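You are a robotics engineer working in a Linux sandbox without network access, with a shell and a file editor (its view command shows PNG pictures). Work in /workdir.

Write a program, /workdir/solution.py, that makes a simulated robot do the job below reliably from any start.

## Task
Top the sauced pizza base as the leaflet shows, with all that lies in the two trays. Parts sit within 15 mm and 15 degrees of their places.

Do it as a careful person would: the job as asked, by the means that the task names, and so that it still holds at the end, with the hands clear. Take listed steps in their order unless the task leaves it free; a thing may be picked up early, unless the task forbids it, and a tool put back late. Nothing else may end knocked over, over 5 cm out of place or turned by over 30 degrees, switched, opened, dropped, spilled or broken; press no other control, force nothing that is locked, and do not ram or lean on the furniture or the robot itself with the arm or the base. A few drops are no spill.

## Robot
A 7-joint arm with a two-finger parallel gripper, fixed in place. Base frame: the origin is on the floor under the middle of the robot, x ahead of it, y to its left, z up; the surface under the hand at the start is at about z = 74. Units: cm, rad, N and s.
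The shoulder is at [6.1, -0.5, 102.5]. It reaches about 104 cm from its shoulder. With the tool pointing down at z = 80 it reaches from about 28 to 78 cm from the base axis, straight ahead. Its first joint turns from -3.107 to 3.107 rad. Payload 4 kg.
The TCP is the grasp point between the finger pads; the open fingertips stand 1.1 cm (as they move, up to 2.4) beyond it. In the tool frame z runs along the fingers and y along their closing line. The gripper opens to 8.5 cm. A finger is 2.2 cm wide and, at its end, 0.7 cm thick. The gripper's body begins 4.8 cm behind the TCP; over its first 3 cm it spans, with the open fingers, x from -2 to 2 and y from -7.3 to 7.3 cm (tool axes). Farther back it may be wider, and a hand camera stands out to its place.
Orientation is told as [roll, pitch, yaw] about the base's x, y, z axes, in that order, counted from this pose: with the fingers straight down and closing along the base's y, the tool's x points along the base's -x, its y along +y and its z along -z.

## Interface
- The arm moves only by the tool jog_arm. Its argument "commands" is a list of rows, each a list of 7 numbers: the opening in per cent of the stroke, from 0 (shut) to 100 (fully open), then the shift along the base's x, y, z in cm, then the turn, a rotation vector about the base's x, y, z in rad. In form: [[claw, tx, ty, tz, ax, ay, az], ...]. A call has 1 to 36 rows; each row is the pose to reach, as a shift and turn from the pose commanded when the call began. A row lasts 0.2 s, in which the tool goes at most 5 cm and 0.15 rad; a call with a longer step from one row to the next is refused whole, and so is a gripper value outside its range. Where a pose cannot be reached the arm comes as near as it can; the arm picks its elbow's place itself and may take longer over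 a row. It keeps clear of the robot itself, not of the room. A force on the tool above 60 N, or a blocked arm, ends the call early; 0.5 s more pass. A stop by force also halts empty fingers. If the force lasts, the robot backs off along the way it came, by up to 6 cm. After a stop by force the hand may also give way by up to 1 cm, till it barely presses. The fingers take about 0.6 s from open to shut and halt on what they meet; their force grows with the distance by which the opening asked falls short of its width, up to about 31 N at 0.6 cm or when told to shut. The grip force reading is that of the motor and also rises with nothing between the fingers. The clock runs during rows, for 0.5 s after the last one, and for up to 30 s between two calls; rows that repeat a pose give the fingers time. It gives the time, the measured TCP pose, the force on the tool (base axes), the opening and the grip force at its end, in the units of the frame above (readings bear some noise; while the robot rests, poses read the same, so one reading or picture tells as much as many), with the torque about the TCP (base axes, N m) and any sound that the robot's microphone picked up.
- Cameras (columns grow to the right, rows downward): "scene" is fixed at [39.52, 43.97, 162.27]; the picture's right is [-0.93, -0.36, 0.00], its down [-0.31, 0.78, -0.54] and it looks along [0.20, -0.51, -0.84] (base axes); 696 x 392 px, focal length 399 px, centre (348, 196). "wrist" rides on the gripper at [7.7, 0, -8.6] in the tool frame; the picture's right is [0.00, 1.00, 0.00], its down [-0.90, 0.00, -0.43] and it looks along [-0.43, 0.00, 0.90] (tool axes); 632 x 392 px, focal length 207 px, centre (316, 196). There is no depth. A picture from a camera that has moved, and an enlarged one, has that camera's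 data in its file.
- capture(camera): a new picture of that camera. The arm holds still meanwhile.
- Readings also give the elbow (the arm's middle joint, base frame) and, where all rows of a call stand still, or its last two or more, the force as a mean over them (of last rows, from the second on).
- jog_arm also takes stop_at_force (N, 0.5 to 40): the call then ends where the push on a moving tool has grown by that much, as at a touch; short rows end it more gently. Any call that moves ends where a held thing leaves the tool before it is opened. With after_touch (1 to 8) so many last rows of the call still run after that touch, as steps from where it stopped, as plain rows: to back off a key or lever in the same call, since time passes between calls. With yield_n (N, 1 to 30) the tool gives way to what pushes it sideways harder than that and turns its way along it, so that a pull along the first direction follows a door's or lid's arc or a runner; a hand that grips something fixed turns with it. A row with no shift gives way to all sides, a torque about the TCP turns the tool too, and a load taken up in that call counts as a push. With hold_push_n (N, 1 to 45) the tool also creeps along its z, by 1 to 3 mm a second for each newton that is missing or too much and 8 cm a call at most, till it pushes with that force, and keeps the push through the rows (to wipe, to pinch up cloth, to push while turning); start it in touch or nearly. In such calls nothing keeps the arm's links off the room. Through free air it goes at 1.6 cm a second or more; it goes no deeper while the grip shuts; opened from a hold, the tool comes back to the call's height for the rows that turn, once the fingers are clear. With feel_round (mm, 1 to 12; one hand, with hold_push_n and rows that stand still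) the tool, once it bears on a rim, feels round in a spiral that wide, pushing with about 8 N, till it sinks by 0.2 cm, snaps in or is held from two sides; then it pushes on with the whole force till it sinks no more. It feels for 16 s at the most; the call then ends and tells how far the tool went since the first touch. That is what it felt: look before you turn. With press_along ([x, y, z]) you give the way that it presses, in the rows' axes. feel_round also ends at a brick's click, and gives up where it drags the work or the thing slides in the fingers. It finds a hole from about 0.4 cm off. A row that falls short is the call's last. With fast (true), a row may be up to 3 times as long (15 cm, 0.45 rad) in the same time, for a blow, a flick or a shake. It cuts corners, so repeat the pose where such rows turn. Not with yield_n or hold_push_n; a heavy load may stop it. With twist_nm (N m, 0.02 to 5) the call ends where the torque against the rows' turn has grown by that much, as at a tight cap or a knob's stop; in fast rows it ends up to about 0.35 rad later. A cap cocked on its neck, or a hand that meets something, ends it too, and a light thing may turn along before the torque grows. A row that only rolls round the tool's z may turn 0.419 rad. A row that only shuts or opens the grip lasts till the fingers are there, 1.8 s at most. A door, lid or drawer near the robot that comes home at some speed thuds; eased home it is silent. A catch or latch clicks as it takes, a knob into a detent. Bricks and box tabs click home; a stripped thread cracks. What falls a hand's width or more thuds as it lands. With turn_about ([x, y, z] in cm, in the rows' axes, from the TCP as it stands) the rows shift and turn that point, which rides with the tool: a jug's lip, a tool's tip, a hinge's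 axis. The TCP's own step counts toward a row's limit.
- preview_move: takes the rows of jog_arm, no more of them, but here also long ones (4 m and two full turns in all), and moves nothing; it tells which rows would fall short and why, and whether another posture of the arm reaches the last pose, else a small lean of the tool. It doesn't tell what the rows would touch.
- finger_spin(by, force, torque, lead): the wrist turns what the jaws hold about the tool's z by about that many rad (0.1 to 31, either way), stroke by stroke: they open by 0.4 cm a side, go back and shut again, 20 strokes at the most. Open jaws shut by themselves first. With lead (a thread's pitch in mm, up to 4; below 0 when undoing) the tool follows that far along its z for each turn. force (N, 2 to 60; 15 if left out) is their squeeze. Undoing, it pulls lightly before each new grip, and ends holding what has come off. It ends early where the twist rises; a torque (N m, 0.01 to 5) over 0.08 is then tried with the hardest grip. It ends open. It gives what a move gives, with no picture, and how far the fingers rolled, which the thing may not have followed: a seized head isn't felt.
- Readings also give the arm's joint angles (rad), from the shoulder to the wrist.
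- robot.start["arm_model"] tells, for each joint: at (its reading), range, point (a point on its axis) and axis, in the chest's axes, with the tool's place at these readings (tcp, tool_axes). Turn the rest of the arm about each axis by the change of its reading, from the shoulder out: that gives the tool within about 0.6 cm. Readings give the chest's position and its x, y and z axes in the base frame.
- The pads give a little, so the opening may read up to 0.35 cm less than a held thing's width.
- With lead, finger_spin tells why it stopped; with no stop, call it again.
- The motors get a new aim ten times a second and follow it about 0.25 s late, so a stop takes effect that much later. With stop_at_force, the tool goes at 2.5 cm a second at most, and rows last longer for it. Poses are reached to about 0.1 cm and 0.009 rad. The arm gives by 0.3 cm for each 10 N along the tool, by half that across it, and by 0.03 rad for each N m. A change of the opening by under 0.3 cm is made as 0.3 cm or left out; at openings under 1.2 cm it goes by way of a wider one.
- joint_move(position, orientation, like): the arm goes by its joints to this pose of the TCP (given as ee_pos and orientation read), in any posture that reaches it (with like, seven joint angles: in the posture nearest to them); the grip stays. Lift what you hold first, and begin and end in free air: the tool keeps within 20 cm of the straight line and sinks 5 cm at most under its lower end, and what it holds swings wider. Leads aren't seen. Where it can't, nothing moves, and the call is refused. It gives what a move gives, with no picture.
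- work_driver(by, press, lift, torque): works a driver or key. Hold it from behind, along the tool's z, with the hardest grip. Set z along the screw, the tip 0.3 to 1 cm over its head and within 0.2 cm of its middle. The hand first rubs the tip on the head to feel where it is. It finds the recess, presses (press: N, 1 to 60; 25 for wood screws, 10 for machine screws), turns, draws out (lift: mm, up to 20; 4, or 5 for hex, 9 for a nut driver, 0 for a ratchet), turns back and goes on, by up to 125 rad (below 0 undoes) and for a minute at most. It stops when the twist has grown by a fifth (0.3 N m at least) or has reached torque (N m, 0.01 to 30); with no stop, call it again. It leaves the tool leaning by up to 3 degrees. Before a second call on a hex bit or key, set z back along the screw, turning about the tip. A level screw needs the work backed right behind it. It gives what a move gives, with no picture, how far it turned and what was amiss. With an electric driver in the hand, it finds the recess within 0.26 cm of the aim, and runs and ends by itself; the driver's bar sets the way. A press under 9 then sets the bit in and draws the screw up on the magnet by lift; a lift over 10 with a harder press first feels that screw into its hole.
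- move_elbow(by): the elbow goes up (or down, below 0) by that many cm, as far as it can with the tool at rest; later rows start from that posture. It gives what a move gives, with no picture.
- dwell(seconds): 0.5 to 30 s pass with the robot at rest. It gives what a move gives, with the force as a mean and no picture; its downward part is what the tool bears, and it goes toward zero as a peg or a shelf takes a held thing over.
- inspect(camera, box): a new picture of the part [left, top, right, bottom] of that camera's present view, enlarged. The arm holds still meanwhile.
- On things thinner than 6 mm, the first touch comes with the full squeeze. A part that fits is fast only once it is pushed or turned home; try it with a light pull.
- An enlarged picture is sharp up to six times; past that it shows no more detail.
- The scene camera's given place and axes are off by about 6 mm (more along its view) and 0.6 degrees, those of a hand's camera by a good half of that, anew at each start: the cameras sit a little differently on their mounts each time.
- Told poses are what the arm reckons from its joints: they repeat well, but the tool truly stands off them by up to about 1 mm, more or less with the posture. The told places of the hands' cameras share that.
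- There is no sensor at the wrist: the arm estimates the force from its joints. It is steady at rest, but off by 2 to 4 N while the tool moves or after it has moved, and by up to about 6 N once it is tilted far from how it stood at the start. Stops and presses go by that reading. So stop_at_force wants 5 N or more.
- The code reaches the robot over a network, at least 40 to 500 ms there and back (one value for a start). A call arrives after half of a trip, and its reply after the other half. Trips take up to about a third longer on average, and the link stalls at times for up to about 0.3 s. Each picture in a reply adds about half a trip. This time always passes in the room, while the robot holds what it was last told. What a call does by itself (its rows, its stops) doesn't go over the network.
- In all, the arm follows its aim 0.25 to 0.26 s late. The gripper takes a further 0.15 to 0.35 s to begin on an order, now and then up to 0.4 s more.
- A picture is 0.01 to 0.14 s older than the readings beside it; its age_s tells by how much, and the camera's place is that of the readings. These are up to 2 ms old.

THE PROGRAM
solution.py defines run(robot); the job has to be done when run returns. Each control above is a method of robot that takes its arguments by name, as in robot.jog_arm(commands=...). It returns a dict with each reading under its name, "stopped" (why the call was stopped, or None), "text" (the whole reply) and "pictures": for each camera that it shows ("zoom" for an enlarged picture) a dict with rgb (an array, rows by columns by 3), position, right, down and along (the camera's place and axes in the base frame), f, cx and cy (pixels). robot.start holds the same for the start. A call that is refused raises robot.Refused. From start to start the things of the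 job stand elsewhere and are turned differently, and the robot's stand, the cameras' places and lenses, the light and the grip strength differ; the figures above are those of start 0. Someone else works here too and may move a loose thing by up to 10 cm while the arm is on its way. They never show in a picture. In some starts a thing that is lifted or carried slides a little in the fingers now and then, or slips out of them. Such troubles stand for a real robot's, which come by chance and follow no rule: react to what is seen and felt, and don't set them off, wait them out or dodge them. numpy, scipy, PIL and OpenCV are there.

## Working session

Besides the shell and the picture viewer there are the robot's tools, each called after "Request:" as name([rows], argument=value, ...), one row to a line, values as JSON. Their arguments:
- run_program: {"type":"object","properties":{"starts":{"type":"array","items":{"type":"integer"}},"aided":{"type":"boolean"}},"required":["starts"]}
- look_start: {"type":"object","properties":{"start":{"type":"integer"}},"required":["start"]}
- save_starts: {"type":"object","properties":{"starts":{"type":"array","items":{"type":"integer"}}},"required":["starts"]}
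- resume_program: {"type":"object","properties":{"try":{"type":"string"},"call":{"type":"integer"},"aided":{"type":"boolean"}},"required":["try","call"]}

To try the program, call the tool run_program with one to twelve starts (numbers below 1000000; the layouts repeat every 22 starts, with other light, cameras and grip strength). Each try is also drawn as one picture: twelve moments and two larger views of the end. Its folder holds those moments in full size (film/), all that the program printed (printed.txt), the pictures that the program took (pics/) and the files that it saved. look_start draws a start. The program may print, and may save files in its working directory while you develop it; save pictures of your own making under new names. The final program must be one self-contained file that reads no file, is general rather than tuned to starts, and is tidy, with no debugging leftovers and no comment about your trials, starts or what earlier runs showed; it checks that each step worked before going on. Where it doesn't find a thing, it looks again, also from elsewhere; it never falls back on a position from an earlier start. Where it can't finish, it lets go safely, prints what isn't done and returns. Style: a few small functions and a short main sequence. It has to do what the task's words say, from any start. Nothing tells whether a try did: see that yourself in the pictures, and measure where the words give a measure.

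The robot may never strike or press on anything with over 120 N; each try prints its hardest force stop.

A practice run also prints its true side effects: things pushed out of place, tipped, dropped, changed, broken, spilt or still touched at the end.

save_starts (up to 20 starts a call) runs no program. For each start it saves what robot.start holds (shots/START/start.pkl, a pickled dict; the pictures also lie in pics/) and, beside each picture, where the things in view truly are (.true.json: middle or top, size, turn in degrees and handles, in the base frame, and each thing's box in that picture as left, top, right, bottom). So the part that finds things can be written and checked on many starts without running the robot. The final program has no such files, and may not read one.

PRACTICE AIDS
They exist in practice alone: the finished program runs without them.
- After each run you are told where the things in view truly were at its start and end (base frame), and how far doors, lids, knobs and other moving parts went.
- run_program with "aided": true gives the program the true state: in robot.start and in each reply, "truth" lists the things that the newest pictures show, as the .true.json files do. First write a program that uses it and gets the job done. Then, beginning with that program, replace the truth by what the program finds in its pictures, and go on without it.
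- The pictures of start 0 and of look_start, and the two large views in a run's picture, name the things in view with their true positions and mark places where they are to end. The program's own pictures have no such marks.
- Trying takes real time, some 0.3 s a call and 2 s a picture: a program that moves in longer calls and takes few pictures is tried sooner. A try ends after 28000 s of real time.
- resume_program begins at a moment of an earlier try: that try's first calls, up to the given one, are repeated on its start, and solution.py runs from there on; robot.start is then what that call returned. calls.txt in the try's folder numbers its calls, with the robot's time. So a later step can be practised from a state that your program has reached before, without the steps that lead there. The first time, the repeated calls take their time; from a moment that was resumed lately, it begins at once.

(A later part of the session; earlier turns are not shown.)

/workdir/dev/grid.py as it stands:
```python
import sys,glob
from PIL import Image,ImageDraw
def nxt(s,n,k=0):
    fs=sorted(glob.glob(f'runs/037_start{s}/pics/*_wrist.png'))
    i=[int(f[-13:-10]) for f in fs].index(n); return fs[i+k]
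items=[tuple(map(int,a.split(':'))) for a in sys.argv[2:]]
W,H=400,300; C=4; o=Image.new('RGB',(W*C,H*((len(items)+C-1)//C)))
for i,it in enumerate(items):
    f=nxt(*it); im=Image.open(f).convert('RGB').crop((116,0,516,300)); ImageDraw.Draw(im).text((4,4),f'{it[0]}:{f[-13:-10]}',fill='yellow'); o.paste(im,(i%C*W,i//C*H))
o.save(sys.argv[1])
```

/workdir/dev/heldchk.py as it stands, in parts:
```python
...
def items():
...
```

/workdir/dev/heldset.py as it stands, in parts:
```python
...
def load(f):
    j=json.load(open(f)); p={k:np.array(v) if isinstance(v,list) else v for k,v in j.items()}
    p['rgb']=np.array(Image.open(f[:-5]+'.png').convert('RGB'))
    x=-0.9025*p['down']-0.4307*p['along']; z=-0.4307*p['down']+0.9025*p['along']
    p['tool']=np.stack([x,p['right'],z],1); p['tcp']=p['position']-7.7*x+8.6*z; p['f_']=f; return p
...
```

```bash
cd /workdir; cmp solution.py runs/040_start660/solution.py && echo same
python - <<'E'
import numpy as np
R={660:((63,-4),[(56.1,-4.1),(63.2,3.1),(63.1,-11.1),(70.4,-4),(63.2,-4)],[(63.2,-3.9),(70.5,-4),(63.3,-11.3),(63.2,3.2),(56.1,-4)],[(57.6,-9.7),(68.9,1.6),(57.6,1.6),(69,-9.6)],[(63.3,-4)]),
663:((58,16),[(51,16),(58.2,23.2),(58.1,8.8),(65.3,16),(58.1,16)],[(58.2,16),(65.3,16.1),(58.1,8.7),(58.2,23.2),(50.9,16)],[(52.5,10.3),(63.8,21.7),(52.5,21.7),(63.9,10.4)],[(58.2,16)]),
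666:((58,-4),[(51,-3.9),(58.2,3.2),(58.1,-11.1),(65.4,-4),(58.1,-4)],[(58.1,-4),(65.3,-4),(58.2,-11.2),(58.2,3.2),(50.9,-3.9)],[(63.8,-9.7),(63.9,1.6),(52.5,1.6),(52.5,-9.6)],[(58.3,-3.9)]),
667:((58,1),[(50.9,1.1),(58.2,8.2),(58.2,-6.1),(65.2,1.1),(58.1,1.1)],[(58.2,1.1),(65.4,1.1),(58.2,-6),(58.2,8.3),(50.9,1.1)],[(52.5,-4.5),(63.8,6.8),(52.5,6.6),(63.9,-4.4)],[(58.1,1.1)]),
669:((58,11),[(50.8,11.2),(65.2,11.1),(58.1,3.9),(58.1,18.3),(58.1,11.1)],[(58.1,11.1),(65.4,11.1),(58.1,3.8),(58.1,18.2),(51,11.1)],[(52.5,5.3),(63.7,16.8),(52.4,16.8),(63.8,5.4)],[(58.2,11)]),
670:((63,1),[(55.9,1.1),(70.2,1.1),(63.1,-6.1),(63,8.2),(63.1,1.1)],[(63.1,1.1),(70.3,1.1),(63.1,-6.2),(63.1,8.2),(56,1)],[(68.9,-4.6),(68.8,6.6),(57.4,6.7),(57.4,-4.6)],[(63,1)]),
672:((58,11),[(50.9,11),(58.2,18.2),(58.2,3.7),(65.5,11),(58.2,10.9)],[(58.2,10.9),(65.4,11),(58.2,3.8),(58.2,18.1),(51,11)],[(52.6,5.3),(63.9,16.6),(52.5,16.6),(63.9,5.3)],[(58.1,11)]),
673:((58,11),[(50.9,11.1),(58.2,18.2),(58.1,3.8),(65.3,11),(58.1,11)],[(58.2,11.1),(65.4,11.1),(58.2,3.8),(58.3,18.2),(51.1,11.1)],[(63.8,5.5),(63.7,16.7),(52.6,16.6),(52.6,5.4)],[(58.2,11.1)]),
675:((58,11),[(50.9,11),(58.2,18.2),(58.1,3.9),(65.3,11),(58.1,11)],[(58.1,11),(65.4,10.9),(58.2,3.9),(58.2,18.1),(51,11.1)],[(52.6,5.4),(63.8,16.7),(52.5,16.7),(63.9,5.3)],[(58.1,11)]),
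678:((63,1),[(55.9,1),(63,8.3),(63,-6.1),(70.3,1),(63.2,1)],[(63.1,1),(70.4,.9),(63,-6.4),(63,8),(56.1,1)],[(68.9,-4.5),(68.8,6.5),(57.5,6.8),(57.5,-4.8)],[(63.2,1)]),
680:((58,11),[(51,11),(58,18.3),(58,4),(65.2,11),(58.1,11.2)],[(58.1,11.2),(65.3,11),(58,3.6),(57.9,18.3),(51,11)],[(52.6,5.1),(63.8,16.5),(52.5,16.8),(63.8,5.5)],[(58.1,11)]),
681:((58,6),[(50.9,5.9),(58.2,13.1),(58.1,-1.2),(65.3,6),(58.1,6)],[(58.2,6.1),(65.4,5.9),(58.2,-1.2),(58.2,13),(50.9,6)],[(52.5,.4),(63.8,11.6),(52.5,11.6),(63.9,.4)],[(58,6)])}
S=np.array([(0,0),(7.2,0),(-7.2,0),(0,7.2),(0,-7.2)]);B=5.66*np.array([(1,1),(1,-1),(-1,1),(-1,-1)])
print({s:float(round(max(np.linalg.norm(np.array(p)-c-t,axis=1).min() for p,T in zip(ps,(S,S,B,S[:1])) for t in T),2)) for s,(c,*ps) in R.items()})
E
python - <<'E'
import sys,glob,json,numpy as np
def tcp(j):
    r,d,a=(np.array(j[k]) for k in('right','down','along')); return np.array(j['position'])-7.7*(-0.9*d-0.43*a)+8.6*(-0.43*d+0.9*a)
for run in sorted(glob.glob('runs/040_start*')):
    P=[(f[-14:-11],tcp(json.load(open(f)))) for f in sorted(glob.glob(run+'/pics/*_wrist.json'))[1:]]
    base=P[-1][1][:2]+[4,0]; G=[]; g=[]
    for n,p in P:
        if p[2]>88.5:
            if g: G.append(g); g=[]
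        else: g.append((n,p))
    puts=[g for g in G if len(g)>3 and np.hypot(*(g[-1][1][:2]-base))<9]
    short=[(g[-1][0],g[-1][1].round().tolist()) for g in G if len(g)>3 and np.hypot(*(g[-1][1][:2]-base))>=9]
    offtray=[g[2][0] for g in G if len(g)>2 and abs(g[2][1][1]-base[1])<15]
    print(run[10:],'puts',len(puts),'ended in tray/on way',short,'picked outside trays',offtray,'approach only',[g[-1][0] for g in G if len(g)<=3])
E
```

```text
same
{660: 0.35, 663: 0.25, 666: 0.32, 667: 0.35, 669: 0.22, 670: 0.25, 672: 0.3, 673: 0.32, 675: 0.27, 678: 0.3, 680: 0.35, 681: 0.28}
tart660 puts 15 ended in tray/on way [] picked outside trays [] approach only ['028', '219']
tart663 puts 15 ended in tray/on way [] picked outside trays [] approach only ['028', '044']
tart666 puts 15 ended in tray/on way [] picked outside trays [] approach only ['028', '045', '170']
tart667 puts 15 ended in tray/on way [] picked outside trays [] approach only ['028']
tart669 puts 15 ended in tray/on way [('158', [58.0, 42.0, 82.0]), ('177', [58.0, 42.0, 82.0])] picked outside trays [] approach only ['028', '044']
tart670 puts 15 ended in tray/on way [] picked outside trays [] approach only ['028']
tart672 puts 15 ended in tray/on way [] picked outside trays [] approach only ['028']
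tart673 puts 15 ended in tray/on way [] picked outside trays [] approach only ['028']
tart675 puts 15 ended in tray/on way [] picked outside trays [] approach only ['028', '043', '396']
tart678 puts 15 ended in tray/on way [] picked outside trays [] approach only ['028', '105']
tart680 puts 15 ended in tray/on way [] picked outside trays [] approach only ['028', '044', '169']
tart681 puts 15 ended in tray/on way [] picked outside trays [] approach only ['028']
```

```bash
cd /workdir; sed -i 's/037_start/040_start/' dev/grid.py; python dev/grid.py dev/g5.png 669:158 669:177 660:219 666:170 675:396 678:105 680:169 669:158:1; grep -c "" solution.py; grep -n "open(\|truth\|dev only" solution.py
```

```text
669
```

View /workdir/dev/g5.png

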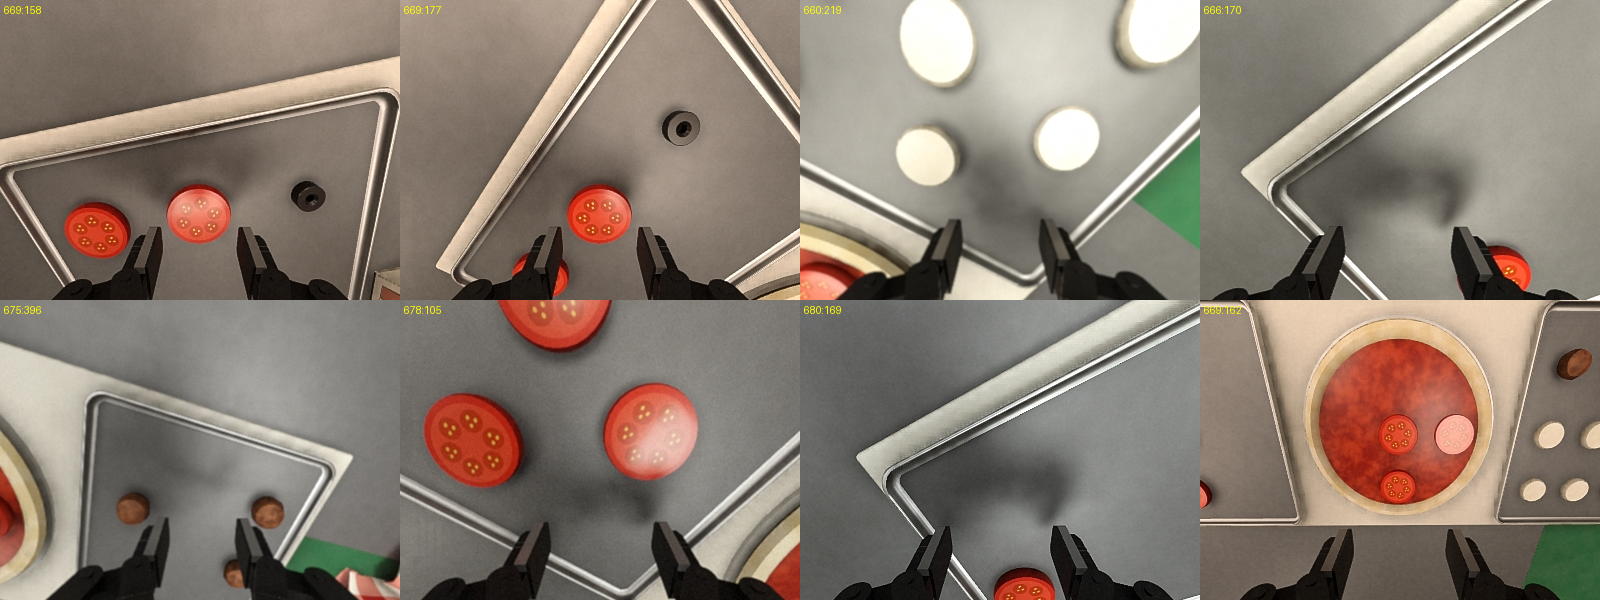

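View /workdir/runs/040_start669/film.png

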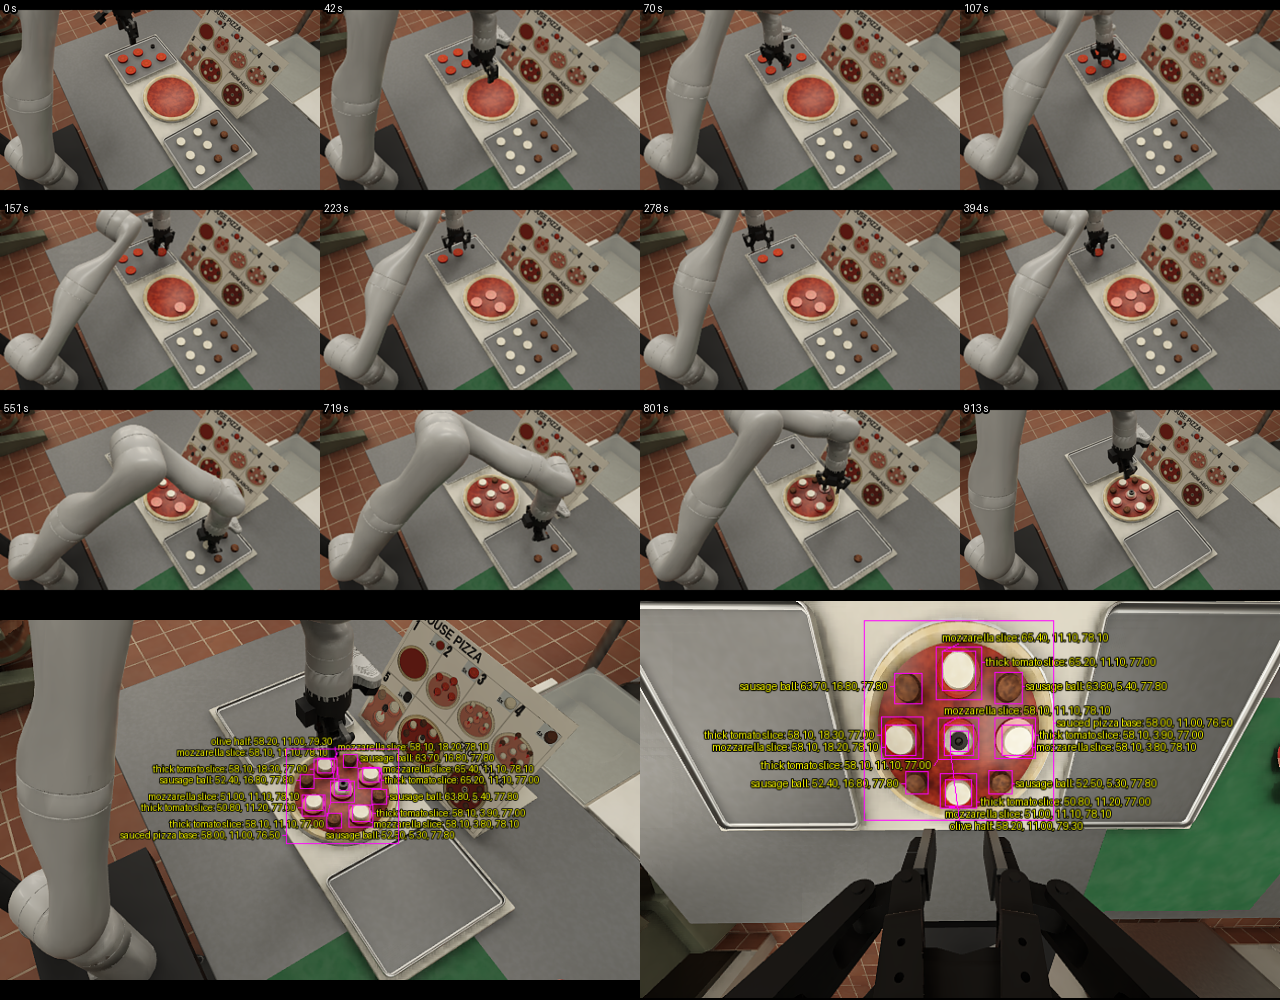

